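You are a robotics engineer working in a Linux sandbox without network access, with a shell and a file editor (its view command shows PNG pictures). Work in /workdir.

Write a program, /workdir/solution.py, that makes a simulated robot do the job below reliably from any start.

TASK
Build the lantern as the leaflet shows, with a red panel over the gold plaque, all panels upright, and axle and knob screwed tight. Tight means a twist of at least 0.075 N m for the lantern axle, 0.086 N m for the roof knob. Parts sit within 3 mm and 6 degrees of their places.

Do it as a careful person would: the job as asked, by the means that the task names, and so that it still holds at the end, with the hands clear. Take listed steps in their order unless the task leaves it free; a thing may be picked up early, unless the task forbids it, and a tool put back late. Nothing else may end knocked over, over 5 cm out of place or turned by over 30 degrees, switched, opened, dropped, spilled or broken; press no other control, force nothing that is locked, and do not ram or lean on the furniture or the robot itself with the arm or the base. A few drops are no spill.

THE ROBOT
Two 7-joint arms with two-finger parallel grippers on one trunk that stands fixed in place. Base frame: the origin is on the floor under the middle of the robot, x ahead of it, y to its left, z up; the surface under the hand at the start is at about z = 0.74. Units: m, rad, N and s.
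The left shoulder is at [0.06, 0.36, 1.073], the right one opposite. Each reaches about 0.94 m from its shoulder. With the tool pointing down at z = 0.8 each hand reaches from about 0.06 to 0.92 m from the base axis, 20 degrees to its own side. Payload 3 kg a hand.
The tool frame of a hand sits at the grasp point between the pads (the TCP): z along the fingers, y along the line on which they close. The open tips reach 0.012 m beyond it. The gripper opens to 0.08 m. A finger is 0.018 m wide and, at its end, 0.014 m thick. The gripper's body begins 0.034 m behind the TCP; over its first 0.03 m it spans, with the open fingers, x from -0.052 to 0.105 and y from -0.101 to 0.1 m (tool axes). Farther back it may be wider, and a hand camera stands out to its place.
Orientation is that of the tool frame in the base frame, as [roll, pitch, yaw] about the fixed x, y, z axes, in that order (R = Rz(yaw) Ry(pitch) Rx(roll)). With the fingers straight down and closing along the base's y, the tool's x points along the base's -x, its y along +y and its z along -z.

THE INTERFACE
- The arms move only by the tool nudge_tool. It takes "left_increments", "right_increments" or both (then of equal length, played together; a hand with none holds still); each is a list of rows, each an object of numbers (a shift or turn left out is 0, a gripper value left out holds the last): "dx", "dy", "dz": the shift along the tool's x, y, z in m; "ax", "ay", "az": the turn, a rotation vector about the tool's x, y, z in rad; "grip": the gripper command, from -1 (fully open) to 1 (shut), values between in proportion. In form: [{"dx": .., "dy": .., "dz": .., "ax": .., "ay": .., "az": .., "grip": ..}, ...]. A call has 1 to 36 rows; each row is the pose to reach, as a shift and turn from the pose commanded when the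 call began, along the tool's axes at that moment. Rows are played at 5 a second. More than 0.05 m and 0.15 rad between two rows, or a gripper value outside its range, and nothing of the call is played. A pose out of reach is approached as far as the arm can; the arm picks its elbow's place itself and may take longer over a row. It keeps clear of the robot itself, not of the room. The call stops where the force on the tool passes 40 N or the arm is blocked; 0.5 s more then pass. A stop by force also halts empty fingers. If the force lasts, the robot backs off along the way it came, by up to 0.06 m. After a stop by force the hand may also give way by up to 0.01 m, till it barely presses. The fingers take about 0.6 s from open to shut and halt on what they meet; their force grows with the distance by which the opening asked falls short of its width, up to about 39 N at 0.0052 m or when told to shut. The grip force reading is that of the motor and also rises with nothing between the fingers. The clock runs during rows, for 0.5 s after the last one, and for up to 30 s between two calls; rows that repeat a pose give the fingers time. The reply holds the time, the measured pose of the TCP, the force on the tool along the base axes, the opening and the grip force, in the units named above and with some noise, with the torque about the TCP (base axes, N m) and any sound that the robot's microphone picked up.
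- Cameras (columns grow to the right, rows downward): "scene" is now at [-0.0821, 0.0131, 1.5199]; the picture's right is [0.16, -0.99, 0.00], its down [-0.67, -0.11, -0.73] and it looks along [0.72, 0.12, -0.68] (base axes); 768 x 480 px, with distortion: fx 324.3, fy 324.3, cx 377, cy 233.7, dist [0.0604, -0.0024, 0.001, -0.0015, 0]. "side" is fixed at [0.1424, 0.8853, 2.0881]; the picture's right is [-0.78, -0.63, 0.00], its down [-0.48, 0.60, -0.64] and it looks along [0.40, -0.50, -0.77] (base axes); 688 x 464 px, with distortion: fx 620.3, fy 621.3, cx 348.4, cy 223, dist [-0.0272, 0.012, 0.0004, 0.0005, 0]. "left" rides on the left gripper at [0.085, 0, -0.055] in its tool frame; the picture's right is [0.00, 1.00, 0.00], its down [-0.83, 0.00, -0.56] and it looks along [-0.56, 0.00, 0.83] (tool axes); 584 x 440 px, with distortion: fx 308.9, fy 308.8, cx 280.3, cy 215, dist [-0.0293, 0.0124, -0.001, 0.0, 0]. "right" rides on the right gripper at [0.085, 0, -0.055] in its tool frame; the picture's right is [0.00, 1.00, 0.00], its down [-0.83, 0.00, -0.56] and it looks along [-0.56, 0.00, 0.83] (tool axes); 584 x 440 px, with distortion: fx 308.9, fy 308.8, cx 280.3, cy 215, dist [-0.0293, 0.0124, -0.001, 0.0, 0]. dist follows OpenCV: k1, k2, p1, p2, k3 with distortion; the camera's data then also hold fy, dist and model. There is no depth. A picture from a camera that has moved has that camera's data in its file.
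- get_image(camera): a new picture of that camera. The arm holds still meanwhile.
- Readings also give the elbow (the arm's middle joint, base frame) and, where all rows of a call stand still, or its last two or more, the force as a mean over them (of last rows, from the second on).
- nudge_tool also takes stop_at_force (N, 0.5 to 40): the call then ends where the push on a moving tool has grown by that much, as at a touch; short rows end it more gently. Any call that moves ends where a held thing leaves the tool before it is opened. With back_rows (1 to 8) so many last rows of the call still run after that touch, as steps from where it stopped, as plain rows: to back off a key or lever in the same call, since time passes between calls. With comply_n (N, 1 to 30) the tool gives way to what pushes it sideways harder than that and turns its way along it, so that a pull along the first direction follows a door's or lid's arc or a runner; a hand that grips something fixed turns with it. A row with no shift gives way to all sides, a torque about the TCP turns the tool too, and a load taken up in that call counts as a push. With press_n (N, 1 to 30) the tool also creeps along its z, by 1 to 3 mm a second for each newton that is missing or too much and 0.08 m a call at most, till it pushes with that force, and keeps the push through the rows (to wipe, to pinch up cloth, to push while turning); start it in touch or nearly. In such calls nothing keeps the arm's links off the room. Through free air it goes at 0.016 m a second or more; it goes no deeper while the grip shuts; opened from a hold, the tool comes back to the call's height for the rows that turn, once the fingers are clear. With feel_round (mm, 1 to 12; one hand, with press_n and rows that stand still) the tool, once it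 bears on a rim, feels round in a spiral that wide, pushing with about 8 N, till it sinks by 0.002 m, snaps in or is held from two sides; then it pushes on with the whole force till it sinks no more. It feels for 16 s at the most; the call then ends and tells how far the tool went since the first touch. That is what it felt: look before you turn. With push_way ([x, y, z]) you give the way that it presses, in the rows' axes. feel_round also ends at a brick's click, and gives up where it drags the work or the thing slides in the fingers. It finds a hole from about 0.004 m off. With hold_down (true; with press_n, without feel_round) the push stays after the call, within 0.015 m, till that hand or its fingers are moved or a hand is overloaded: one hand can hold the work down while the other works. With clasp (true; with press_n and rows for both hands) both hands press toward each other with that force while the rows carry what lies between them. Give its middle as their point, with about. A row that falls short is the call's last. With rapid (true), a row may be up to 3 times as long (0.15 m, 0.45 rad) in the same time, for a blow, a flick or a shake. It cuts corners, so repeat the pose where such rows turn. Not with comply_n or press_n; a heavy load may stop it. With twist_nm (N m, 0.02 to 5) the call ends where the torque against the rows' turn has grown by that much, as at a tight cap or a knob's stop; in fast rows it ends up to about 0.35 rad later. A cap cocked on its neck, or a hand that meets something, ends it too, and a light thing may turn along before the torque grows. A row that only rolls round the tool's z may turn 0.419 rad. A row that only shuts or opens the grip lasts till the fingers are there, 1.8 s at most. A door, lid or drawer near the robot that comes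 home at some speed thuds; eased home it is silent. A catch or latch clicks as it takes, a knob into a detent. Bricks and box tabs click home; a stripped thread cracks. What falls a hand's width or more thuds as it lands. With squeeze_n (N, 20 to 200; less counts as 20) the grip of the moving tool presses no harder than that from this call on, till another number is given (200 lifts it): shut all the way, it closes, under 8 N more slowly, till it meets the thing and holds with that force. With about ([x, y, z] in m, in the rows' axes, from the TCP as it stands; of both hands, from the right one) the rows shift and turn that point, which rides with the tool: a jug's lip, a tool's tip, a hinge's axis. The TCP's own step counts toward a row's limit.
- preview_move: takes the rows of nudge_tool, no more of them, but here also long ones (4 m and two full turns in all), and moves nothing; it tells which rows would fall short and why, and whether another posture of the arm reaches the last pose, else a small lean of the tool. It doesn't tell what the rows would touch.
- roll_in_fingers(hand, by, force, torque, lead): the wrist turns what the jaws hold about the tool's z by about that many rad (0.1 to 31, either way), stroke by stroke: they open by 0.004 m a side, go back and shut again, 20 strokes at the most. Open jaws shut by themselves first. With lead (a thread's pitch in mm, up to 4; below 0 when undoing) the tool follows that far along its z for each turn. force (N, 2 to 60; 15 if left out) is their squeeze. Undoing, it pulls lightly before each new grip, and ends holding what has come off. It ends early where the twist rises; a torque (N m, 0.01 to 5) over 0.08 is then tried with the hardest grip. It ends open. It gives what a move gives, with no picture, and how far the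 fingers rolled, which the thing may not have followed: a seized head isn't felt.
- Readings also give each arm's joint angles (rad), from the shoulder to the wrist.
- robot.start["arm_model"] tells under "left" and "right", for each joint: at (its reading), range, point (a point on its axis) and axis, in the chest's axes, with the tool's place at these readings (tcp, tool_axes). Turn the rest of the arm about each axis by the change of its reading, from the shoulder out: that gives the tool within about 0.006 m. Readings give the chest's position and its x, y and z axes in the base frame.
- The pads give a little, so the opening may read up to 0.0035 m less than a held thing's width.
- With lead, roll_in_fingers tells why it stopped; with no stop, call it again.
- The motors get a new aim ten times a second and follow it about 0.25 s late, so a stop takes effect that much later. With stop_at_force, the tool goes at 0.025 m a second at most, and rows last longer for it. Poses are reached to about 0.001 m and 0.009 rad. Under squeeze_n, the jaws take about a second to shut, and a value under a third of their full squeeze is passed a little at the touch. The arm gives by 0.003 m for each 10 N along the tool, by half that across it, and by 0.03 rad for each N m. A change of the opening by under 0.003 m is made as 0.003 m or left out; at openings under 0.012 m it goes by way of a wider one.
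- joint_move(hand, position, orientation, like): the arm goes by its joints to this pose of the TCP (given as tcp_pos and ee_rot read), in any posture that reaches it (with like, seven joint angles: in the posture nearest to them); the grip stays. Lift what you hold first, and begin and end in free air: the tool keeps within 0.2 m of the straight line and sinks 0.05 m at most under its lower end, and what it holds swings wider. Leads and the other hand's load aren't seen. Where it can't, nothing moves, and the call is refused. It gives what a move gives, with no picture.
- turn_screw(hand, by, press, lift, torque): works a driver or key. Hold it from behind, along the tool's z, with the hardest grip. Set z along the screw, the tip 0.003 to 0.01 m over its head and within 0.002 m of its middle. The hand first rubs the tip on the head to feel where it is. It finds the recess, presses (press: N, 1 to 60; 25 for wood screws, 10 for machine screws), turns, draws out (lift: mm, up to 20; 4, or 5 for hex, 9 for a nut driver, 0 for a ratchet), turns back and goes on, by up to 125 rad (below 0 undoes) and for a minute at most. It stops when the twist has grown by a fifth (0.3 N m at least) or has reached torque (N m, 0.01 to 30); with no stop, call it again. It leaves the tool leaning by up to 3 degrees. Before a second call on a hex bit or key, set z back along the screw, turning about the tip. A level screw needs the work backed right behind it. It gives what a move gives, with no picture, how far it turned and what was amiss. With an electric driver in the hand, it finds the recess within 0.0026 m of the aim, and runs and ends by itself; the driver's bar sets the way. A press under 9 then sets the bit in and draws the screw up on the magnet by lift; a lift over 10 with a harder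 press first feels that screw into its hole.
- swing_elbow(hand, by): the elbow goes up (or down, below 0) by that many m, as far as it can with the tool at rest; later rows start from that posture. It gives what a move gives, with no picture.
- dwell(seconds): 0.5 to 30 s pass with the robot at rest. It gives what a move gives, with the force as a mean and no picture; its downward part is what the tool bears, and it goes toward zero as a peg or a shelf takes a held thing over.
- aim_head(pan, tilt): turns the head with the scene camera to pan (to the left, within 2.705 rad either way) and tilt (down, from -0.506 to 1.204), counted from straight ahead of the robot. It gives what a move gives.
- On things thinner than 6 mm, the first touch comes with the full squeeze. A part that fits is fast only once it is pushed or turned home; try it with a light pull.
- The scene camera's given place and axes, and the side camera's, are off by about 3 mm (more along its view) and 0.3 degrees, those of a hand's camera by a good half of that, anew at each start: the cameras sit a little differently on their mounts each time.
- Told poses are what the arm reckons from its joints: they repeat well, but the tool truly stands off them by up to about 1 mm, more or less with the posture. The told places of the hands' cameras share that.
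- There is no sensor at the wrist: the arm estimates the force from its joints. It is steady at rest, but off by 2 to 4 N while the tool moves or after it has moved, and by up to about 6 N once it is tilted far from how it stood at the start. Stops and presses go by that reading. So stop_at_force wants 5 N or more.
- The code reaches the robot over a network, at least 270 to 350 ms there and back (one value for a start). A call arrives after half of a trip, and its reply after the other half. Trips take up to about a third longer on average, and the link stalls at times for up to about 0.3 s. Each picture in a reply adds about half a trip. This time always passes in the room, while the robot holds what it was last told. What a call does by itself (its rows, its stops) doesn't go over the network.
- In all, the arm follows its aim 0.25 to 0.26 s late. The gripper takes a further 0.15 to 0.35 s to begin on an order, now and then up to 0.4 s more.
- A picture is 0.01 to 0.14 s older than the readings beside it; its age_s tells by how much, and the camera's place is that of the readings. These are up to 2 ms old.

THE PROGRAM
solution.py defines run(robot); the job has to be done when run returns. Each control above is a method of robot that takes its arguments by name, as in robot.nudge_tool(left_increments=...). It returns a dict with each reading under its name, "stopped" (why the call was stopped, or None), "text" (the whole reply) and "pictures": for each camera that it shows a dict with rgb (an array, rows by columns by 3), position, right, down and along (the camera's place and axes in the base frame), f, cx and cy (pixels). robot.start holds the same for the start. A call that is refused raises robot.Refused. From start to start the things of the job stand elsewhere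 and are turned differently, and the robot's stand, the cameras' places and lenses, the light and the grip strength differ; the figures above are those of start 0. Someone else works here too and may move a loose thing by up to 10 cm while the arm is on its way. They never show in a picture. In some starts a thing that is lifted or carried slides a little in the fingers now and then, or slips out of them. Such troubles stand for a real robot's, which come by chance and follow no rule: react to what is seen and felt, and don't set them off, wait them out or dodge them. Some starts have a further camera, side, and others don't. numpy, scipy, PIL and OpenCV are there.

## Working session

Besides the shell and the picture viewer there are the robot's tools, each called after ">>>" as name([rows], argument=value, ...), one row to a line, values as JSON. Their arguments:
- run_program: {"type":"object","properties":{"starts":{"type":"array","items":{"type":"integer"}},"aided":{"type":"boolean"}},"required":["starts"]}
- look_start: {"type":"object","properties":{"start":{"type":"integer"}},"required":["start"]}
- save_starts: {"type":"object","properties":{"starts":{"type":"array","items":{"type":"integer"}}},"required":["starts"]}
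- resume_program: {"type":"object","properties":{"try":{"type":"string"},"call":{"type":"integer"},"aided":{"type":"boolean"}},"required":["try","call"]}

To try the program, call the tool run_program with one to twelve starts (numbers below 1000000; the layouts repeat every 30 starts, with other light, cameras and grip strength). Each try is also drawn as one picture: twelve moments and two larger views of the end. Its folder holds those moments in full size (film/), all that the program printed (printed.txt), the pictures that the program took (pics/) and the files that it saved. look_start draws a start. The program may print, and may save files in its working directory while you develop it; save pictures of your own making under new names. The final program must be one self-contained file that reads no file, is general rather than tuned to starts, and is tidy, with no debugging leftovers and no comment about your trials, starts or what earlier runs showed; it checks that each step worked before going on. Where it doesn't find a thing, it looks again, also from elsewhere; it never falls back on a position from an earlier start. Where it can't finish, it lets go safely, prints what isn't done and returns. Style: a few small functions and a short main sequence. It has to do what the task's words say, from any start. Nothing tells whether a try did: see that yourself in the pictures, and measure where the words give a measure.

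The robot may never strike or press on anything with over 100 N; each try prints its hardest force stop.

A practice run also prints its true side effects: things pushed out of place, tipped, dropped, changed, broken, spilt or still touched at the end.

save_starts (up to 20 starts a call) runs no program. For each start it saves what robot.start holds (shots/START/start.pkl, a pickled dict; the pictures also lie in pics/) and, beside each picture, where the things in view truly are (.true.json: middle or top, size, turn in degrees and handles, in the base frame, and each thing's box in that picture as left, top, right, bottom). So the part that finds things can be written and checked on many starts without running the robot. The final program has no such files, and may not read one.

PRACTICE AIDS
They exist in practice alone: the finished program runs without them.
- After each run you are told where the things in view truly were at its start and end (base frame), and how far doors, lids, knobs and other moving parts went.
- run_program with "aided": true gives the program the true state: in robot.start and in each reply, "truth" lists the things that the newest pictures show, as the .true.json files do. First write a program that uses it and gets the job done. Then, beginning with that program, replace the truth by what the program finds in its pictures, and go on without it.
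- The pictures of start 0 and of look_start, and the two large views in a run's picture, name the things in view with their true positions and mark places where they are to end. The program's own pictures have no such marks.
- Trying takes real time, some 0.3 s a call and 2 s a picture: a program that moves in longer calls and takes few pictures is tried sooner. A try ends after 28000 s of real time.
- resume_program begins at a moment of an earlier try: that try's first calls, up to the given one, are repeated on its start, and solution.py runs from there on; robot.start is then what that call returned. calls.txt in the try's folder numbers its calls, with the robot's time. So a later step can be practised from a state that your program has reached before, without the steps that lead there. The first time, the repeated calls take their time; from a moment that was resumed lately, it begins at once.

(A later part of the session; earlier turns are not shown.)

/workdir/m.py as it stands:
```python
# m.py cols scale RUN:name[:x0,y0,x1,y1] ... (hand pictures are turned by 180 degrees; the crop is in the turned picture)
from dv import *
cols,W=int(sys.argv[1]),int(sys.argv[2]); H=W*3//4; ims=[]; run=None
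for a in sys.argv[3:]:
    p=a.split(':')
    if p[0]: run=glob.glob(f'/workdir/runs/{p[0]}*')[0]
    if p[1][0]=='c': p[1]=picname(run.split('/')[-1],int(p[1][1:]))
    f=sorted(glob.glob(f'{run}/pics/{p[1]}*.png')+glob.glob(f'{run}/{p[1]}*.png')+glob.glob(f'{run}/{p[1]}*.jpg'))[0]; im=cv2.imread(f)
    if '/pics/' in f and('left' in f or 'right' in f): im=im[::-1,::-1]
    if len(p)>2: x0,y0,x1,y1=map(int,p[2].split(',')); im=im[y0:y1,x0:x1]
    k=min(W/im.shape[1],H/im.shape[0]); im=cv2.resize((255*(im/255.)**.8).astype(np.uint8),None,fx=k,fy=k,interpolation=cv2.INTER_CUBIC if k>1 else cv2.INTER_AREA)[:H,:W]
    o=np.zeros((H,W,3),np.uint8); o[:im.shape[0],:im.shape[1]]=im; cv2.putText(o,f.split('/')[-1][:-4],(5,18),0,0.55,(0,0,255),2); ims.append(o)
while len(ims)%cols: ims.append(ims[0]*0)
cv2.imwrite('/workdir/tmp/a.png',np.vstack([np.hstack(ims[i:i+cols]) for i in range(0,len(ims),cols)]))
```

>>> run_program(starts=[109,132,120,106])

```text
start 109: the program ran to its end; ended at 1254 s after 403 calls; force stops 0; side effects: none; picture: runs/029_start109/film.png
truly, at the start (base frame, m): lantern base middle [0.858, 0.03, 0.759], turned -80.0 degrees; ring lamp middle [0.659, 0.127, 0.75], turned -51.0 degrees; carp drum middle [0.657, 0.033, 0.775], turned 7.0 degrees; grooved post middle [0.661, 0.454, 0.817], turned 13.0 degrees; grooved post middle [0.678, 0.381, 0.817], turned 13.0 degrees; grooved post middle [0.696, 0.308, 0.817], turned 13.0 degrees; grooved post middle [0.725, 0.469, 0.817], turned 13.0 degrees; grooved post middle [0.742, 0.396, 0.817], turned 13.0 degrees; grooved post middle [0.76, 0.323, 0.817], turned 13.0 degrees; red silk panel middle [0.727, -0.208, 0.809], turned -76.0 degrees; yellow silk panel middle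 [0.754, -0.315, 0.809], turned -76.0 degrees; red silk panel middle [0.777, -0.195, 0.809], turned -76.0 degrees; yellow silk panel middle [0.805, -0.302, 0.809], turned -76.0 degrees; red silk panel middle [0.828, -0.182, 0.809], turned -76.0 degrees; yellow silk panel middle [0.85, -0.29, 0.809], turned -76.0 degrees; lantern roof middle [0.947, 0.293, 0.767], turned 173.0 degrees
truly, at the end (base frame, m): lantern base middle [0.675, 0.008, 0.759], turned -92.0 degrees; carp drum middle [0.679, 0.008, 0.839], turned 2.0 degrees; grooved post middle [0.607, 0.053, 0.819], turned 28.0 degrees; grooved post middle [0.604, -0.032, 0.819], turned -32.0 degrees; grooved post middle [0.677, -0.077, 0.819], turned -93.0 degrees; grooved post middle [0.751, -0.036, 0.819], turned -32.0 degrees; grooved post middle [0.753, 0.049, 0.819], turned 28.0 degrees; grooved post middle [0.682, 0.093, 0.819], turned -32.0 degrees; red silk panel middle [0.605, 0.011, 0.825], turned -92.0 degrees; yellow silk panel middle [0.64, -0.054, 0.825], turned -32.0 degrees; red silk panel middle [0.715, -0.056, 0.825], turned -150.0 degrees; yellow silk panel middle [0.753, 0.007, 0.825], turned -91.0 degrees; red silk panel middle [0.718, 0.071, 0.825], turned -31.0 degrees; yellow silk panel middle [0.645, 0.074, 0.825], turned 28.0 degrees; lantern roof middle [0.679, 0.007, 0.907], turned -152.0 degrees; lantern axle middle [0.679, 0.008, 0.857], turned -97.0 degrees
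[58 211s] trouble: the axle doesn't go in
end at call 403 time 1253.8

start 132: the program ran to its end; ended at 1121 s after 378 calls; force stops 2, the hardest at 46 N; side effects: lantern block is still touched; lantern post6 is still touched; picture: runs/029_start132/film.png
truly, at the start (base frame, m): lantern base middle [0.804, -0.029, 0.759], turned 89.0 degrees; ring lamp middle [0.5, 0.246, 0.75], turned -15.0 degrees; carp drum middle [0.615, -0.12, 0.775], turned 84.0 degrees; grooved post middle [0.588, 0.42, 0.817], turned -4.0 degrees; grooved post middle [0.582, 0.345, 0.817], turned -4.0 degrees; grooved post middle [0.576, 0.27, 0.817], turned -4.0 degrees; grooved post middle [0.653, 0.415, 0.817], turned -4.0 degrees; grooved post middle [0.648, 0.34, 0.817], turned -4.0 degrees; grooved post middle [0.642, 0.266, 0.817], turned -4.0 degrees; red silk panel middle [0.668, -0.298, 0.809], turned -75.0 degrees; yellow silk panel middle [0.696, -0.404, 0.809], turned -75.0 degrees; red silk panel middle [0.718, -0.285, 0.809], turned -75.0 degrees; yellow silk panel middle [0.746, -0.391, 0.809], turned -75.0 degrees; red silk panel middle [0.769, -0.272, 0.809], turned -75.0 degrees; yellow silk panel middle [0.792, -0.379, 0.809], turned -75.0 degrees; lantern roof middle [0.896, 0.302, 0.767], turned 106.0 degrees
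truly, at the end (base frame, m): lantern base middle [0.633, 0.003, 0.759], turned 80.0 degrees; ring lamp middle [0.628, 0.004, 0.774], turned -41.0 degrees; carp drum middle [0.628, 0.004, 0.839], turned 89.0 degrees; grooved post middle [0.708, 0.033, 0.82], turned 20.0 degrees; grooved post middle [0.693, -0.051, 0.82], turned -40.0 degrees; grooved post middle [0.548, -0.025, 0.819], turned -40.0 degrees; grooved post middle [0.563, 0.059, 0.819], turned 21.0 degrees; grooved post middle [0.643, 0.088, 0.819], turned -39.0 degrees; grooved post middle [0.568, 0.124, 0.861], turned -49.0 degrees; red silk panel middle [0.668, -0.298, 0.809], turned -75.0 degrees; yellow silk panel middle [0.696, -0.404, 0.809], turned -75.0 degrees; red silk panel middle [0.718, -0.285, 0.809], turned -75.0 degrees; yellow silk panel middle [0.746, -0.391, 0.809], turned -75.0 degrees; red silk panel middle [0.769, -0.272, 0.809], turned -75.0 degrees; yellow silk panel middle [0.792, -0.379, 0.809], turned -75.0 degrees; lantern roof middle [0.896, 0.302, 0.767], turned 106.0 degrees
[113 366s] trouble: the post 1 has slipped out of the fingers
[197 623s] trouble: the post 4 isn't seen in its place
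[281 838s] trouble: the post 4 isn't seen where it was
[296 880s] trouble: the post 4 isn't seen where it was
[311 923s] trouble: the post 4 isn't seen where it was
[326 966s] trouble: the post 4 isn't seen where it was
[331 983s] trouble: the left hand stopped in row 22 (left hand): the force on the tool passed its limit at 44 N (the readings are 
[346 1024s] trouble: the post 4 isn't seen where it was
[361 1068s] trouble: the post 4 isn't seen where it was
[376 1110s] trouble: the post 4 isn't seen where it was
[376 1110s] Stopped: no success in 8 tries. Not done: post in socket 6, red panel on side 1, red panel on side 3, red panel on side 5, yellow panel on side 2, yello
[378 1121s] The hands aren't clear: the left hand stopped in row 22 (left hand): the force on the tool passed its limit at 46 N (the readings are 
end at call 378 time 1120.7

start 120: the program ran to its end; ended at 1302 s after 477 calls; force stops 0; side effects: none; picture: runs/029_start120/film.png
truly, at the start (base frame, m): lantern base middle [0.862, 0.076, 0.759], turned -101.0 degrees; ring lamp middle [0.609, 0.21, 0.75], turned -122.0 degrees; carp drum middle [0.669, 0.007, 0.775], turned 178.0 degrees; grooved post middle [0.662, 0.505, 0.817], turned 0.0 degrees; grooved post middle [0.662, 0.43, 0.817], turned 0.0 degrees; grooved post middle [0.662, 0.355, 0.817], turned 0.0 degrees; grooved post middle [0.728, 0.505, 0.817], turned 0.0 degrees; grooved post middle [0.728, 0.43, 0.817], turned 0.0 degrees; grooved post middle [0.728, 0.355, 0.817], turned 0.0 degrees; red silk panel middle [0.67, -0.136, 0.809], turned -101.0 degrees; yellow silk panel middle [0.65, -0.244, 0.809], turned -101.0 degrees; red silk panel middle [0.721, -0.146, 0.809], turned -101.0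 degrees; yellow silk panel middle [0.701, -0.254, 0.809], turned -101.0 degrees; red silk panel middle [0.772, -0.155, 0.809], turned -101.0 degrees; yellow silk panel middle [0.747, -0.263, 0.809], turned -101.0 degrees; lantern roof middle [0.949, 0.404, 0.767], turned 79.0 degrees
truly, at the end (base frame, m): lantern base middle [0.654, 0.052, 0.759], turned -124.0 degrees; ring lamp middle [0.658, 0.049, 0.774], turned -68.0 degrees; carp drum middle [0.657, 0.049, 0.839], turned 176.0 degrees; grooved post middle [0.611, -0.027, 0.82], turned -124.0 degrees; grooved post middle [0.553, 0.07, 0.822], turned -64.0 degrees; grooved post middle [0.602, 0.142, 0.821], turned -3.0 degrees; grooved post middle [0.702, 0.128, 0.821], turned -64.0 degrees; grooved post middle [1.207, 0.173, 0.752], turned -155.0 degrees; grooved post middle [0.695, -0.031, 0.82], turned 57.0 degrees; red silk panel middle [0.575, 0.107, 0.828], turned -124.0 degrees; yellow silk panel middle [0.589, 0.013, 0.83], turned -60.0 degrees; red silk panel middle [0.654, -0.029, 0.826], turned 178.0 degrees; yellow silk panel middle [0.699, -0.249, 0.809], turned -97.0 degrees; red silk panel middle [0.723, 0.064, 0.834], turned -73.0 degrees; yellow silk panel middle [0.748, -0.251, 0.809], turned -97.0 degrees; lantern roof middle [0.949, 0.404, 0.767], turned 79.0 degrees
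[270 729s] trouble: the yellow panel 1 isn't seen in its place
[297 802s] trouble: no hand gets at the yellow panel 1
[324 879s] trouble: no hand gets at the yellow panel 1
[351 949s] trouble: no hand gets at the yellow panel 1
[388 1055s] trouble: no hand gets at the yellow panel 1
[418 1138s] trouble: no hand gets at the yellow panel 1
[445 1208s] trouble: no hand gets at the yellow panel 1
[475 1292s] trouble: no hand gets at the yellow panel 1
[475 1292s] Stopped: no success in 8 tries. Not done: yellow panel on side 2, yellow panel on side 4, yellow panel on side 6, roof, knob
end at call 477 time 1301.6

start 106: the program ran to its end; ended at 1168 s after 367 calls; force stops 0; side effects: none; picture: runs/029_start106/film.png
truly, at the start (base frame, m): lantern base middle [0.767, 0.0, 0.759], turned -98.0 degrees; ring lamp middle [0.568, 0.066, 0.75], turned -16.0 degrees; carp drum middle [0.588, -0.022, 0.775], turned -65.0 degrees; grooved post middle [0.568, 0.436, 0.817], turned -4.0 degrees; grooved post middle [0.563, 0.361, 0.817], turned -4.0 degrees; grooved post middle [0.558, 0.286, 0.817], turned -4.0 degrees; grooved post middle [0.634, 0.431, 0.817], turned -4.0 degrees; grooved post middle [0.629, 0.356, 0.817], turned -4.0 degrees; grooved post middle [0.623, 0.281, 0.817], turned -4.0 degrees; red silk panel middle [0.729, -0.212, 0.809], turned -127.0 degrees; yellow silk panel middle [0.663, -0.3, 0.809], turned -127.0 degrees; red silk panel middle [0.771, -0.243, 0.809], turned -127.0 degrees; yellow silk panel middle [0.704, -0.331, 0.809], turned -127.0 degrees; red silk panel middle [0.812, -0.275, 0.809], turned -127.0 degrees; yellow silk panel middle [0.742, -0.36, 0.809], turned -127.0 degrees; lantern roof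 middle [0.913, 0.242, 0.767], turned 1.0 degrees
truly, at the end (base frame, m): lantern base middle [0.63, -0.004, 0.759], turned 15.0 degrees; ring lamp middle [0.629, -0.001, 0.774], turned -18.0 degrees; carp drum middle [0.629, 0.0, 0.839], turned -48.0 degrees; grooved post middle [0.711, 0.023, 0.819], turned 15.0 degrees; grooved post middle [0.689, -0.06, 0.819], turned -44.0 degrees; grooved post middle [0.608, -0.082, 0.819], turned -104.0 degrees; grooved post middle [0.547, -0.022, 0.819], turned -45.0 degrees; grooved post middle [0.569, 0.06, 0.819], turned 15.0 degrees; grooved post middle [0.651, 0.083, 0.819], turned -45.0 degrees; red silk panel middle [0.648, -0.072, 0.825], turned -165.0 degrees; yellow silk panel middle [0.701, -0.017, 0.825], turned -105.0 degrees; red silk panel middle [0.681, 0.053, 0.825], turned -45.0 degrees; yellow silk panel middle [0.611, 0.072, 0.825], turned -165.0 degrees; red silk panel middle [0.558, 0.02, 0.825], turned -105.0 degrees; yellow silk panel middle [0.578, -0.051, 0.825], turned -45.0 degrees; lantern roof middle [0.63, 0.0, 0.907], turned 76.0 degrees
end at call 367 time 1167.4
```

View /workdir/runs/029_start109/film.png

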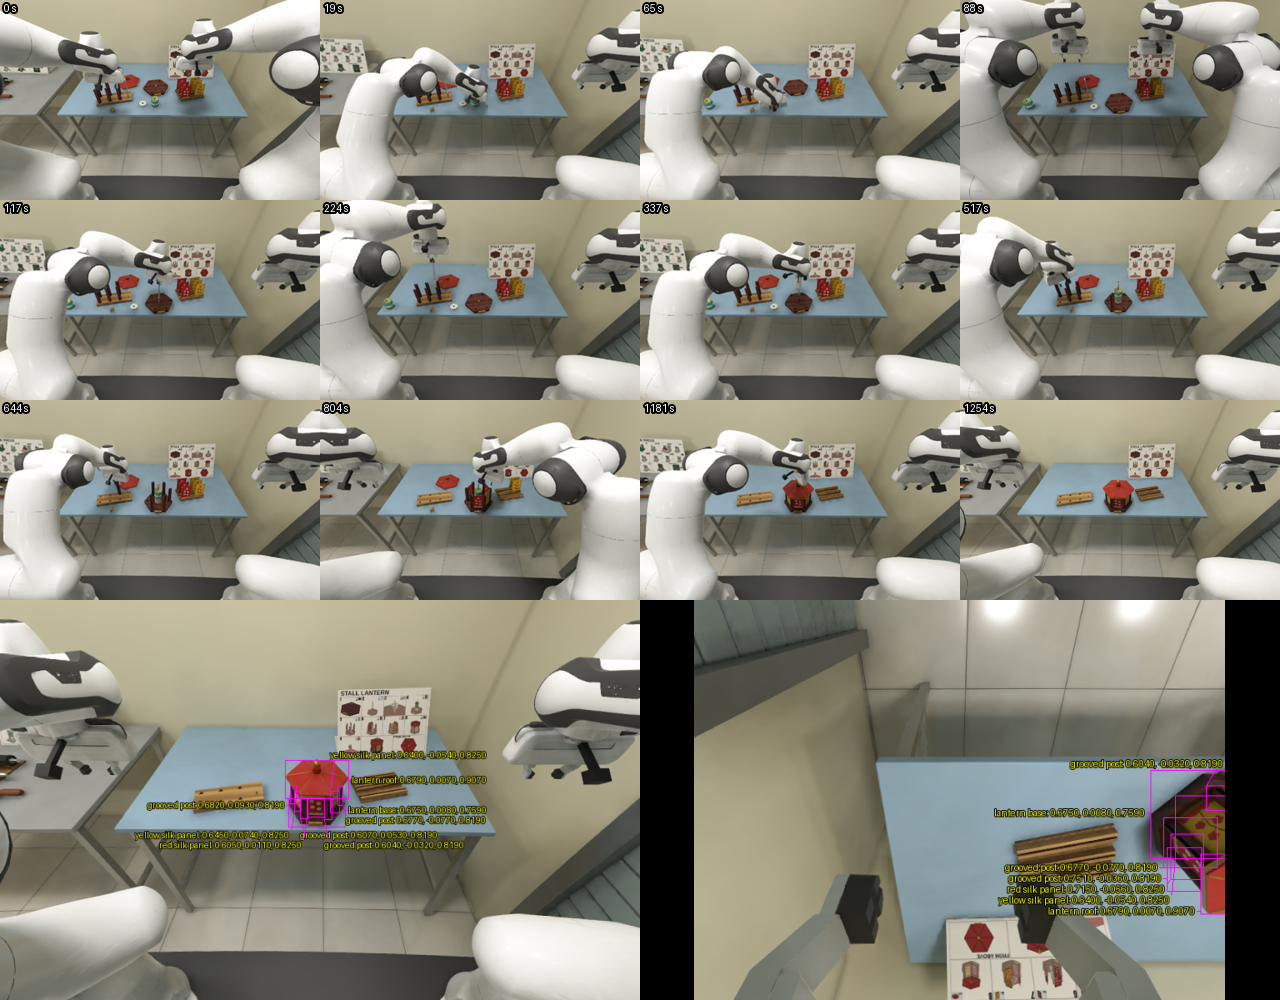

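```bash
cd /workdir; W=170 ./l 029_start120 100 272 "PRINT|see_lantern|height_over|feel|TOUCH" | cut -c1-150 | awk '!(/height_over/ && ++n[$1]>2)' | head -80
```

```text
[102 354s] fit see_lantern <lambda> [.6588 .0421 .74] d [-.2 -.7 0] [0 0 1] share .88
[108 366s] fit height_over_seat drum [.658 .043 .8033] d [-.9 .9 -.7] [-1 -1 0] share .53
[108 366s] fit height_over_seat drum [.6575 .0432 .8063] d [-1.4 1 -5.7] [-1 -1 0] share .51
[108 366s] PRINT done: drum
[115 382s] fit see_lantern base [.6591 .042 .7402] d [.3 -.1 .2] [0 0 1] share .69
[120 389s] fit height_over_seat post [.6144 .1149 .7493] d [-.2 .2 -.7] [-1 0 1] share .50
[120 389s] fit height_over_seat post [.6138 .1152 .7504] d [-.8 .4 -7.6] [-3 -1 3] share .50
[120 389s] PRINT done: post in socket 1
[128 409s] fit see_lantern base [.6591 .0423 .74] d [-.1 .3 0] [0 0 4] share .55
[133 416s] fit height_over_seat post [.5738 .0399 .7501] d [0 .1 .1] [-3 1 8] share .44
[133 416s] fit height_over_seat post [.5729 .0404 .7517] d [-.9 .6 -6.3] [-4 0 6] share .44
[133 416s] PRINT done: post in socket 2
[142 439s] fit see_lantern base [.6582 .0431 .74] d [-.9 .8 0] [0 0 -3] share .34
[147 445s] fit height_over_seat post [.6172 -.0313 .75] d [-.4 .6 0] [-1 2 4] share .67
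[147 445s] fit height_over_seat post [.6171 -.0309 .7506] d [-.4 1 -7.4] [-2 2 4] share .65
[147 445s] PRINT done: post in socket 3
[155 465s] fit see_lantern base [.6589 .0422 .74] d [.7 -.9 0] [0 0 2] share .35
[161 473s] fit height_over_seat post [.7028 -.0304 .7497] d [-.8 0 -.3] [-3 0 7] share .73
[161 473s] fit height_over_seat post [.7024 -.0302 .7506] d [-1.3 .3 -7.4] [-3 -1 9] share .74
[161 473s] PRINT done: post in socket 4
[169 493s] fit see_lantern base [.6601 .0422 .74] d [1.2 0 0] [0 0 1] share .37
[175 501s] fit height_over_seat post [.7452 .0443 .75] d [-.1 -.4 0] [-2 -2 5] share .78
[175 501s] fit height_over_seat post [.7449 .0441 .7507] d [-.5 -.6 -7.3] [-2 -3 4] share .77
[175 501s] PRINT done: post in socket 5
[183 521s] fit see_lantern base [.6581 .0436 .74] d [-2 1.4 0] [0 0 -8] share .35
[188 527s] fit height_over_seat post [.6992 .1184 .7503] d [0 -.1 .3] [0 1 1] share .46
[188 527s] fit height_over_seat post [.6991 .1191 .7516] d [0 .7 -6.4] [-2 2 3] share .46
[188 527s] PRINT done: post in socket 6
[198 553s] fit see_lantern <lambda> [.6603 .0425 .7399] d [2.2 -1.1 -.1] [0 0 4] share .54
[208 572s] fit height_over_seat panel_top [.5948 .0781 .7624] d [-.6 .3 -.6] [0 0 3] share .96
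[208 572s] fit height_over_seat panel_top [.5948 .0781 .7624] d [-.6 .3 -8.6] [0 0 4] share .97
[208 572s] PRINT done: red panel on side 1
[215 588s] fit see_lantern <lambda> [.6588 .0437 .74] d [-1.5 1.2 0] [0 0 -3] share .46
[225 606s] fit height_over_seat panel_top [.6605 -.0298 .7634] d [0 .3 .4] [0 0 -1] share .76
[225 606s] fit height_over_seat panel_top [.6606 -.0344 .7715] d [.1 -4.2 .5] [2 0 -1] share .81
[225 606s] PRINT done: red panel on side 3
[232 623s] fit see_lantern <lambda> [.6615 .0434 .74] d [2.7 -.3 0] [0 0 10] share .47
[234 625s] fit see_lantern <lambda> [.6614 .0434 .74] d [-.2 0 0] [0 0 -1] share .52
[236 627s] fit see_lantern <lambda> [.6616 .0437 .74] d [.1 .3 0] [0 0 0] share .49
[243 659s] nudge r 1 {press_n: 10 feel_round: 4} [.7234 .0774 .9411] F [1.3 .0 .8] o .0049 25.4 q [.6 1.1 .1 .7 -.2 1.4 -1.4] right hand out of reach 
[250 670s] fit height_over_seat panel_top [.7236 .082 .7651] d [-.8 -.5 2.1] [0 0 4] share .27
[250 670s] fit height_over_seat panel_top [.7232 .0818 .7738] d [-1.2 -.8 2.8] [0 -1 2] share .33
[250 670s] PRINT done: red panel on side 5
[258 688s] fit see_lantern <lambda> [.6616 .0438 .7399] d [0 .2 -.1] [0 0 -15] share .44
[263 718s] nudge r 1 {press_n: 10 feel_round: 4} [.597 .0016 .9335] F [.6 -2.5 3.4] o .0049 25.2 q [.3 .5 .3 1.8 0 .9 -1.6] the right tool went since 
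[270 729s] fit height_over_seat panel_top [.5998 .0068 .762] d [1.5 .9 -1] [0 1 8] share .34
[270 729s] fit height_over_seat panel_top [.6 .0069 .7676] d [1.7 1.1 -3.4] [-1 1 9] share .36
[270 729s] PRINT trouble: the yellow panel 1 isnt seen in its place
```

```bash
cd /workdir && W=250 ./l 029_start120 225 265 | cut -c1-230 | grep -v "fit st\|height_over"; python m.py 3 560 029_start120:c232 :c236 :c248 :c250 :c258 :c270
```

```text
[225 606s] PRINT done: red panel on side 3
[225 606s] plan red panel 3 right [0 0 .113] .005 twists 1.11 1.53 stretch .647 .710 cost .3 4.8 lean .00 [.7219 .0821 .8095] .0s
[225 606s] > take red panel 3 right
[226 610s] nudge r 9 [.7663 -.1621 .917] F [-.6 -.2 -.3] o .0229 .1 q [.2 .7 0 1.4 0 1 -1.1]
[228 614s] nudge r 2 {sf: 10} [.7739 -.1564 .8606] F [.0 -.3 -.1] o .0229 .1 q [.2 .9 0 1.3 0 1 -1.1]
[230 616s] nudge r 1 {squeeze_n: 200} [.7739 -.1563 .8607] F [.1 -.4 .0] o .0049 25.1 q [.2 .9 0 1.3 0 1 -1.1]
[231 623s] nudge r 28 [.7168 .0777 1.0259] F [.3 -.4 -.8] o .0049 25.1 q [.5 1.1 .2 .5 -.1 1.6 -1.5] right hand out of reach approached as far as the arm can: row 28 (row 28: the arm is stretched; short by .00
[232 623s] fit see_held panel [.718 .0785 .9136] d [.2 0 0] [3 0 8] share .59
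[232 623s] fit see_held panel [.7169 .0783 .9135] d [-.9 -.1 -.1] [3 4 36] share .60
[232 623s] fit see_lantern <lambda> [.6615 .0434 .74] d [2.7 -.3 0] [0 0 10] share .47
[233 625s] nudge r 1 [.7177 .0776 1.0249] F [.7 -.8 -.7] o .0049 24.6 q [.5 1.1 .2 .5 -.1 1.6 -1.5] right hand out of reach approached as far as the arm can: row 1 (row 1: the arm is stretched; short by .008
[234 625s] fit see_held panel [.7178 .0778 .9122] d [-1 -.6 .1] [-2 4 26] share .61
[234 625s] fit see_held panel [.7189 .0783 .9122] d [.1 -.1 .1] [0 -1 0] share .58
[234 625s] fit see_lantern <lambda> [.6614 .0434 .74] d [-.2 0 0] [0 0 -1] share .52
[235 627s] nudge r 1 [.7176 .0776 1.0248] F [.8 -.5 -1.0] o .0049 25.2 q [.5 1.1 .2 .5 -.1 1.6 -1.5] right hand out of reach approached as far as the arm can: row 1 (row 1: the arm is stretched; short by .008
[236 627s] fit see_held panel [.718 .078 .9126] d [-.1 0 .3] [-1 -1 0] share .61
[236 627s] fit see_held panel [.7191 .0773 .913] d [1 -.7 .7] [-4 -3 -20] share .56
[236 627s] fit see_lantern <lambda> [.6616 .0437 .74] d [.1 .3 0] [0 0 0] share .49
[237 628s] nudge r 1 [.7177 .0776 1.0236] F [.9 -.6 -.7] o .0049 24.5 q [.5 1.1 .2 .5 -.1 1.6 -1.5] right hand out of reach approached as far as the arm can: row 1 (row 1: the arm is stretched; short by .008
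[238 630s] nudge r 1 [.72 .079 1.0146] F [.1 .3 .2] o .0049 24.7 q [.5 1.1 .1 .5 -.1 1.5 -1.5] right hand out of reach approached as far as the arm can: row 1 (row 1: the arm is stretched; short by .011
[239 631s] nudge r 1 [.7207 .0791 1.012] F [.1 .6 .0] o .0049 25.0 q [.5 1.1 .1 .5 -.1 1.6 -1.5] right hand out of reach approached as far as the arm can: row 1 (row 1: the arm is stretched; short by .009
[240 632s] nudge r 1 [.7206 .0801 1.0091] F [-.1 -.4 .2] o .0049 24.9 q [.5 1.1 .1 .5 -.1 1.6 -1.5] right hand out of reach approached as far as the arm can: row 1 (row 1: the arm is stretched; short by .007
[241 634s] nudge r 26 {sf: 8} [.7201 .0801 1.001] F [-.5 -.8 .4] o .0049 24.9 q [.5 1 .1 .6 -.1 1.5 -1.5] TOUCH6
[242 635s] nudge r 23 {sf: 8} [.7203 .0798 1.0008] F [-.7 -.9 1.0] o .0049 24.8 q [.5 1 .1 .7 -.1 1.5 -1.5] TOUCH3
[243 659s] nudge r 1 {press_n: 10 feel_round: 4} [.7234 .0774 .9411] F [1.3 .0 .8] o .0049 25.4 q [.6 1.1 .1 .7 -.2 1.4 -1.4] right hand out of reach approached as far as the arm can: row 1 (row 1: the arm is stretched; short by .
[244 662s] nudge r 7 {sf: 8} [.723 .0772 .9196] F [-.2 .6 .0] o .0049 25.3 q [.6 1.1 .1 .8 -.2 1.3 -1.4]
[245 663s] nudge r 1 [.723 .0772 .9196] F [.0 .5 -.1] o .0209 .0 q [.6 1.1 .1 .8 -.2 1.3 -1.4]
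[246 664s] nudge r 2 [.718 .0745 .9897] F [.4 -.5 -1.3] o .0209 .0 q [.6 1 .1 .7 -.2 1.4 -1.4]
[247 666s] nudge r 5 [.7193 .0783 .9752] F [.0 -1.0 -.2] o .0499 .1 q [.5 1 .1 .7 -.1 1.4 -1.4]
[249 670s] nudge r 14 [.7183 .0801 .974] F [.5 -.6 .0] o .0499 .2 q [.6 1 0 .8 0 1.4 .1]
[250 670s] PRINT done: red panel on side 5
[250 670s] plan yellow panel 1 right [0 0 .113] .005 twists 1.20 1.53 stretch .507 .565 cost .9 2.6 lean .00 [.5988 .0048 .8095] .0s
[250 670s] > take yellow panel 1 right
[251 674s] nudge r 12 [.6438 -.2497 .9157] F [.6 .3 1.2] o .0229 .1 q [.2 .3 0 2 0 .8 -1.2]
[253 678s] nudge r 2 {sf: 10} [.6505 -.2502 .8604] F [.1 -.8 1.0] o .0229 .0 q [.2 .5 0 2 0 .7 -1.3]
[255 680s] nudge r 1 [.6488 -.2492 .8607] F [.7 -.9 .7] o .0229 .0 q [.2 .5 0 2 0 .7 -1.3]
[256 681s] nudge r 1 {squeeze_n: 200} [.6489 -.2492 .8607] F [1.1 -1.1 .9] o .0049 25.0 q [.2 .5 0 2 0 .7 -1.3]
[257 688s] nudge r 29 [.5988 .0056 1.0221] F [-.9 -.6 .0] o .0049 25.6 q [.4 .4 .2 1.7 -.1 1.1 -1.5]
[258 688s] fit see_held panel [.6005 .0056 .9088] d [-.2 -.2 -.1] [0 0 -4] share .40
[258 688s] fit see_held panel [.6004 .0052 .9132] d [-.4 -.6 4.3] [-3 0 4] share .49
[258 688s] fit see_lantern <lambda> [.6616 .0438 .7399] d [0 .2 -.1] [0 0 -15] share .44
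[259 690s] nudge r 1 [.5969 .0058 1.0014] F [-1.3 -.8 .0] o .0049 25.3 q [.4 .4 .2 1.7 -.1 1 -1.5]
[260 691s] nudge r 1 [.5985 .0066 1.0013] F [-1.5 -.9 -.7] o .0049 25.4 q [.4 .4 .2 1.7 -.1 1 -1.5]
[261 693s] nudge r 25 {sf: 8} [.599 .0072 .9977] F [-1.0 -1.1 -1.2] o .0049 24.9 q [.4 .4 .2 1.7 -.1 1 -1.5] TOUCH4
[262 694s] nudge r 24 {sf: 8} [.5988 .0069 .9961] F [.0 -1.1 .4] o .0049 25.2 q [.4 .4 .2 1.7 -.1 1 -1.4] TOUCH3
[263 718s] nudge r 1 {press_n: 10 feel_round: 4} [.597 .0016 .9335] F [.6 -2.5 3.4] o .0049 25.2 q [.3 .5 .3 1.8 0 .9 -1.6] the right tool went since the first touch: [-.0022 -.0055 -.0622]
[264 720s] nudge r 6 {sf: 8} [.5976 .002 .9167] F [.9 -2.5 4.9] o .0049 25.6 q [.3 .5 .3 1.8 0 .9 -1.6]
[265 722s] nudge r 1 [.5983 .0016 .917] F [-.9 -.6 .0] o .0209 .6 q [.3 .5 .3 1.8 0 .9 -1.6]
```

View /workdir/tmp/a.png

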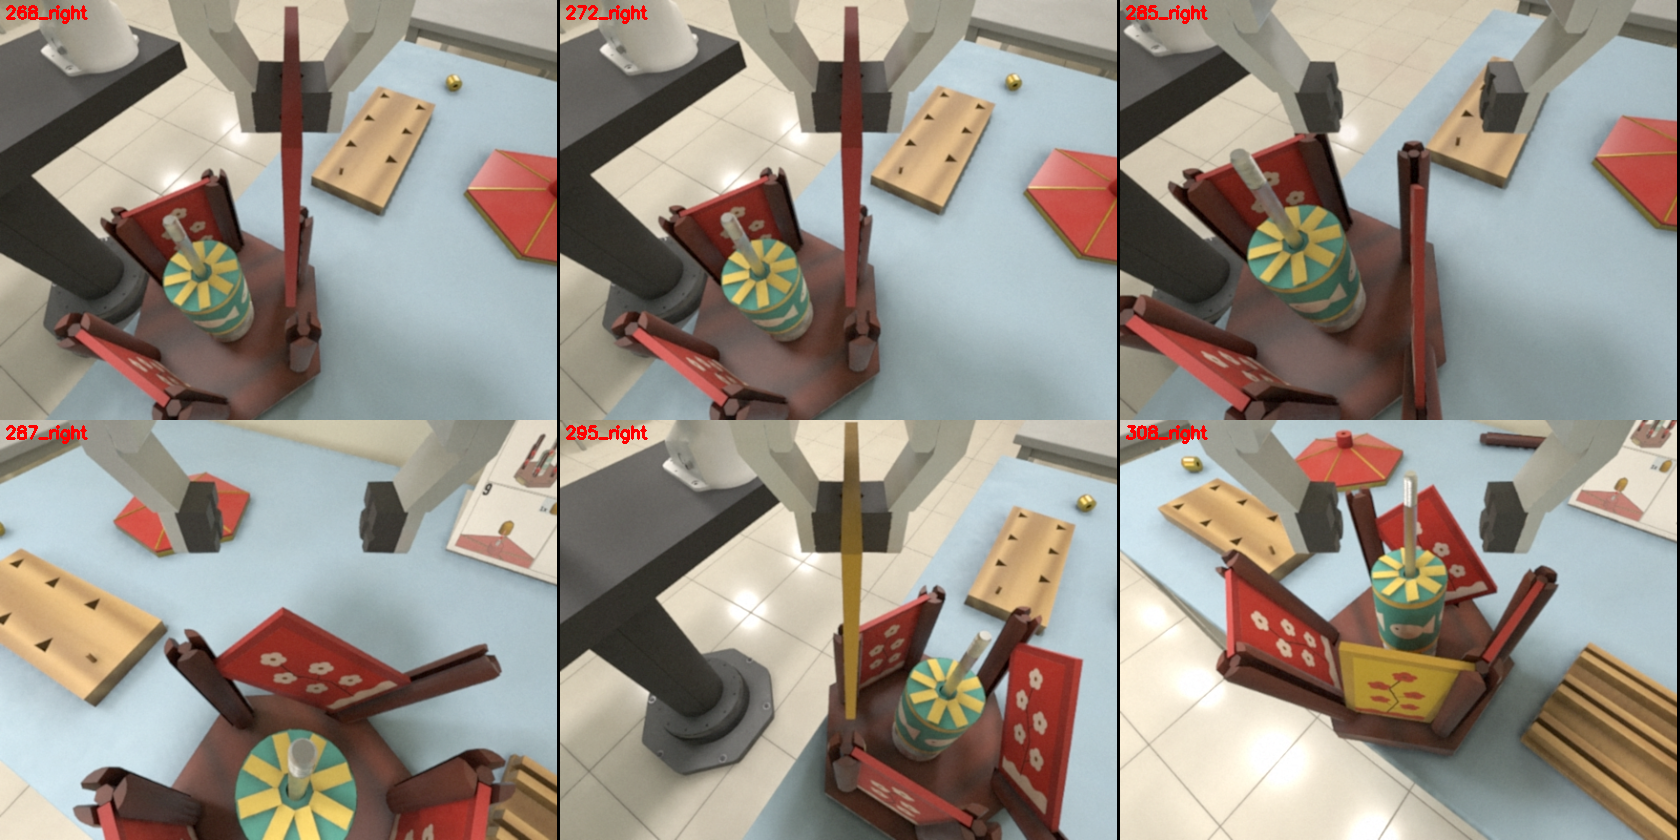

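```bash
cd /workdir && W=200 ./l 029_start132 108 300 "PRINT|plan|located|> [hld]|feel|TOUCH|see_held|see_lantern|out of reach|height_over" | cut -c1-170 | awk '!(/height_over/ && ++n[$1]>1)' | grep -v "hunt" | head -90
```

```text
[113 366s] PRINT trouble: the post 1 has slipped out of the fingers
[133 401s] > locate post 1
[141 427s] located [.5754 .2698 .8169] [0 -.01 1] axis [0 .01 1]
[141 427s] plan post 2 left [0 0 .127] .0235 twists .48 .40 stretch .434 .667 cost .8 .4 lean .00 [.692 -.052 .75] .0s
[149 458s] fit see_held post [.6919 -.0524 .7747] d [-.4 .5 0] [1 1 -2] share .84
[149 458s] fit see_held post [.6916 -.0523 .7748] d [-.6 .5 .1] [1 2 -3] share .84
[149 458s] fit see_lantern base [.6271 .0034 .74] d [.5 .6 0] [0 0 -5] share .37
[156 467s] fit height_over_seat post [.6915 -.052 .7502] d [-.6 -.2 .2] [-1 0 6] share .75
[156 467s] PRINT done: post in socket 1
[156 467s] plan post 3 left [0 0 .127] .0235 twists -.71 .29 stretch .443 .638 cost .3 .4 lean .00 [.7074 .0322 .75] .0s
[164 490s] fit see_held post [.7063 .0319 .7746] d [-1.1 -.2 .3] [-1 4 4] share .85
[164 490s] fit see_held post [.7054 .0319 .7748] d [-1.9 -.1 .5] [-1 6 4] share .84
[164 490s] fit see_lantern base [.627 .004 .74] d [-.1 .7 0] [0 0 -1] share .37
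[169 496s] fit height_over_seat post [.7072 .0326 .7502] d [-.1 -.2 .2] [0 0 -2] share .79
[169 496s] PRINT done: post in socket 2
[169 496s] plan post 4 left [0 0 .127] .0235 twists -.44 -.79 stretch .502 .555 cost .4 .3 lean .00 [.6422 .088 .75] .0s
[176 512s] fit see_held post [.6405 .0882 .7746] d [-.6 .3 0] [0 2 -4] share .57
[176 512s] fit see_held post [.6404 .0885 .7747] d [-.7 .6 .1] [0 3 -3] share .56
[176 512s] fit see_lantern base [.6265 .0034 .7401] d [-.5 -.6 .1] [0 0 4] share .73
[182 537s] nudge l 1 {press_n: 10 feel_round: 4} [.643 .0854 .8885] F [-2.4 -.9 8.9] o .0237 25.2 q [.2 .5 .2 1.9 -.2 .8 -.7] the left tool went since the first touch: [.
[184 556s] nudge l 1 {press_n: 10 feel_round: 4} [.6427 .0854 .8859] F [.6 -.7 7.9] o .0237 24.8 q [.2 .5 .2 1.9 -.2 .8 -.7] the left tool went since the first touch: [.0
[186 575s] nudge l 1 {press_n: 10 feel_round: 4} [.6413 .0854 .8834] F [-1.6 -1.5 9.6] o .0237 24.7 q [.2 .5 .2 1.9 -.1 .8 -.7] the left tool went since the first touch: 
[188 594s] nudge l 1 {press_n: 10 feel_round: 4} [.6414 .0854 .881] F [.2 -1.7 7.5] o .0237 24.8 q [.2 .5 .2 1.9 -.2 .8 -.7] the left tool went since the first touch: [-.
[190 612s] nudge l 1 {press_n: 10 feel_round: 4} [.6409 .0851 .8787] F [-2.5 -2.0 7.8] o .0237 24.9 q [.2 .5 .2 1.9 -.2 .8 -.7] the left tool went since the first touch: 
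[193 616s] fit height_over_seat post [.6413 .0874 .7497] d [-.1 0 -.3] [0 0 1] share .06
[197 623s] fit height_over_seat post [.6383 .0868 .7523] d [-3.1 -.5 2.3] [0 -1 2] share .10
[197 623s] PRINT trouble: the post 4 isnt seen in its place
[216 660s] > locate post 4
[231 716s] located [.7708 .1568 .7517] [.98 .21 0] axis [.04 1 0]
[231 716s] plan post 5 left [0 0 .127] .0235 twists -.56 -.79 stretch .500 .555 cost .5 .3 lean .00 [.6413 .0857 .75] .0s
[238 744s] fit see_held post [.6401 .0859 .773] d [0 -.1 -.1] [1 0 -16] share .71
[238 744s] fit see_held post [.64 .0858 .7728] d [-.1 -.2 -.2] [1 1 -28] share .71
[238 744s] fit see_lantern base [.6264 .0031 .7402] d [.5 1.3 .2] [0 0 4] share .75
[243 751s] fit height_over_seat post [.6423 .0874 .7505] d [.9 .4 .5] [0 1 -1] share .48
[243 751s] PRINT done: post in socket 3
[243 751s] plan post 6 left [0 0 .127] .0235 twists -.69 .36 stretch .507 .497 cost .2 .2 lean .00 [.5612 .0581 .75] .0s
[250 770s] fit see_held post [.5618 .0578 .7745] d [-.4 -.1 -.1] [0 2 0] share .62
[250 770s] fit see_held post [.5616 .0578 .7745] d [-.6 0 0] [0 3 1] share .62
[250 770s] fit see_lantern base [.6265 .0028 .7401] d [.2 -.3 .1] [0 0 0] share .76
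[256 778s] fit height_over_seat post [.5615 .0582 .7507] d [.1 .3 .7] [-1 0 0] share .56
[256 778s] PRINT done: post in socket 4
[256 778s] plan post 1 left [0 0 .127] .0235 twists .62 .49 stretch .435 .533 cost .2 .5 lean .01 [.5463 -.0261 .75] .0s
[263 796s] fit see_held post [.5461 -.027 .7742] d [-.1 0 0] [-1 0 2] share .60
[263 796s] fit see_held post [.5459 -.027 .7743] d [-.3 .1 .1] [-1 1 5] share .59
[263 796s] fit see_lantern base [.6274 .0026 .7399] d [.8 -.2 -.1] [0 0 -1] share .55
[270 805s] fit height_over_seat post [.5469 -.0262 .7502] d [-.3 0 .2] [-2 0 3] share .51
[270 805s] PRINT done: post in socket 5
[270 805s] plan post 4 left [.0029 .0008 .028] .0235 twists -1.28 -1.28 stretch .680 .680 cost 1.0 1.0 lean .05 [.7682 .0874 .7517] .2s
[275 817s] > hand_over left
[281 838s] PRINT trouble: the post 4 isnt seen where it was
[290 857s] > hand_over left
[296 880s] PRINT trouble: the post 4 isnt seen where it was
```

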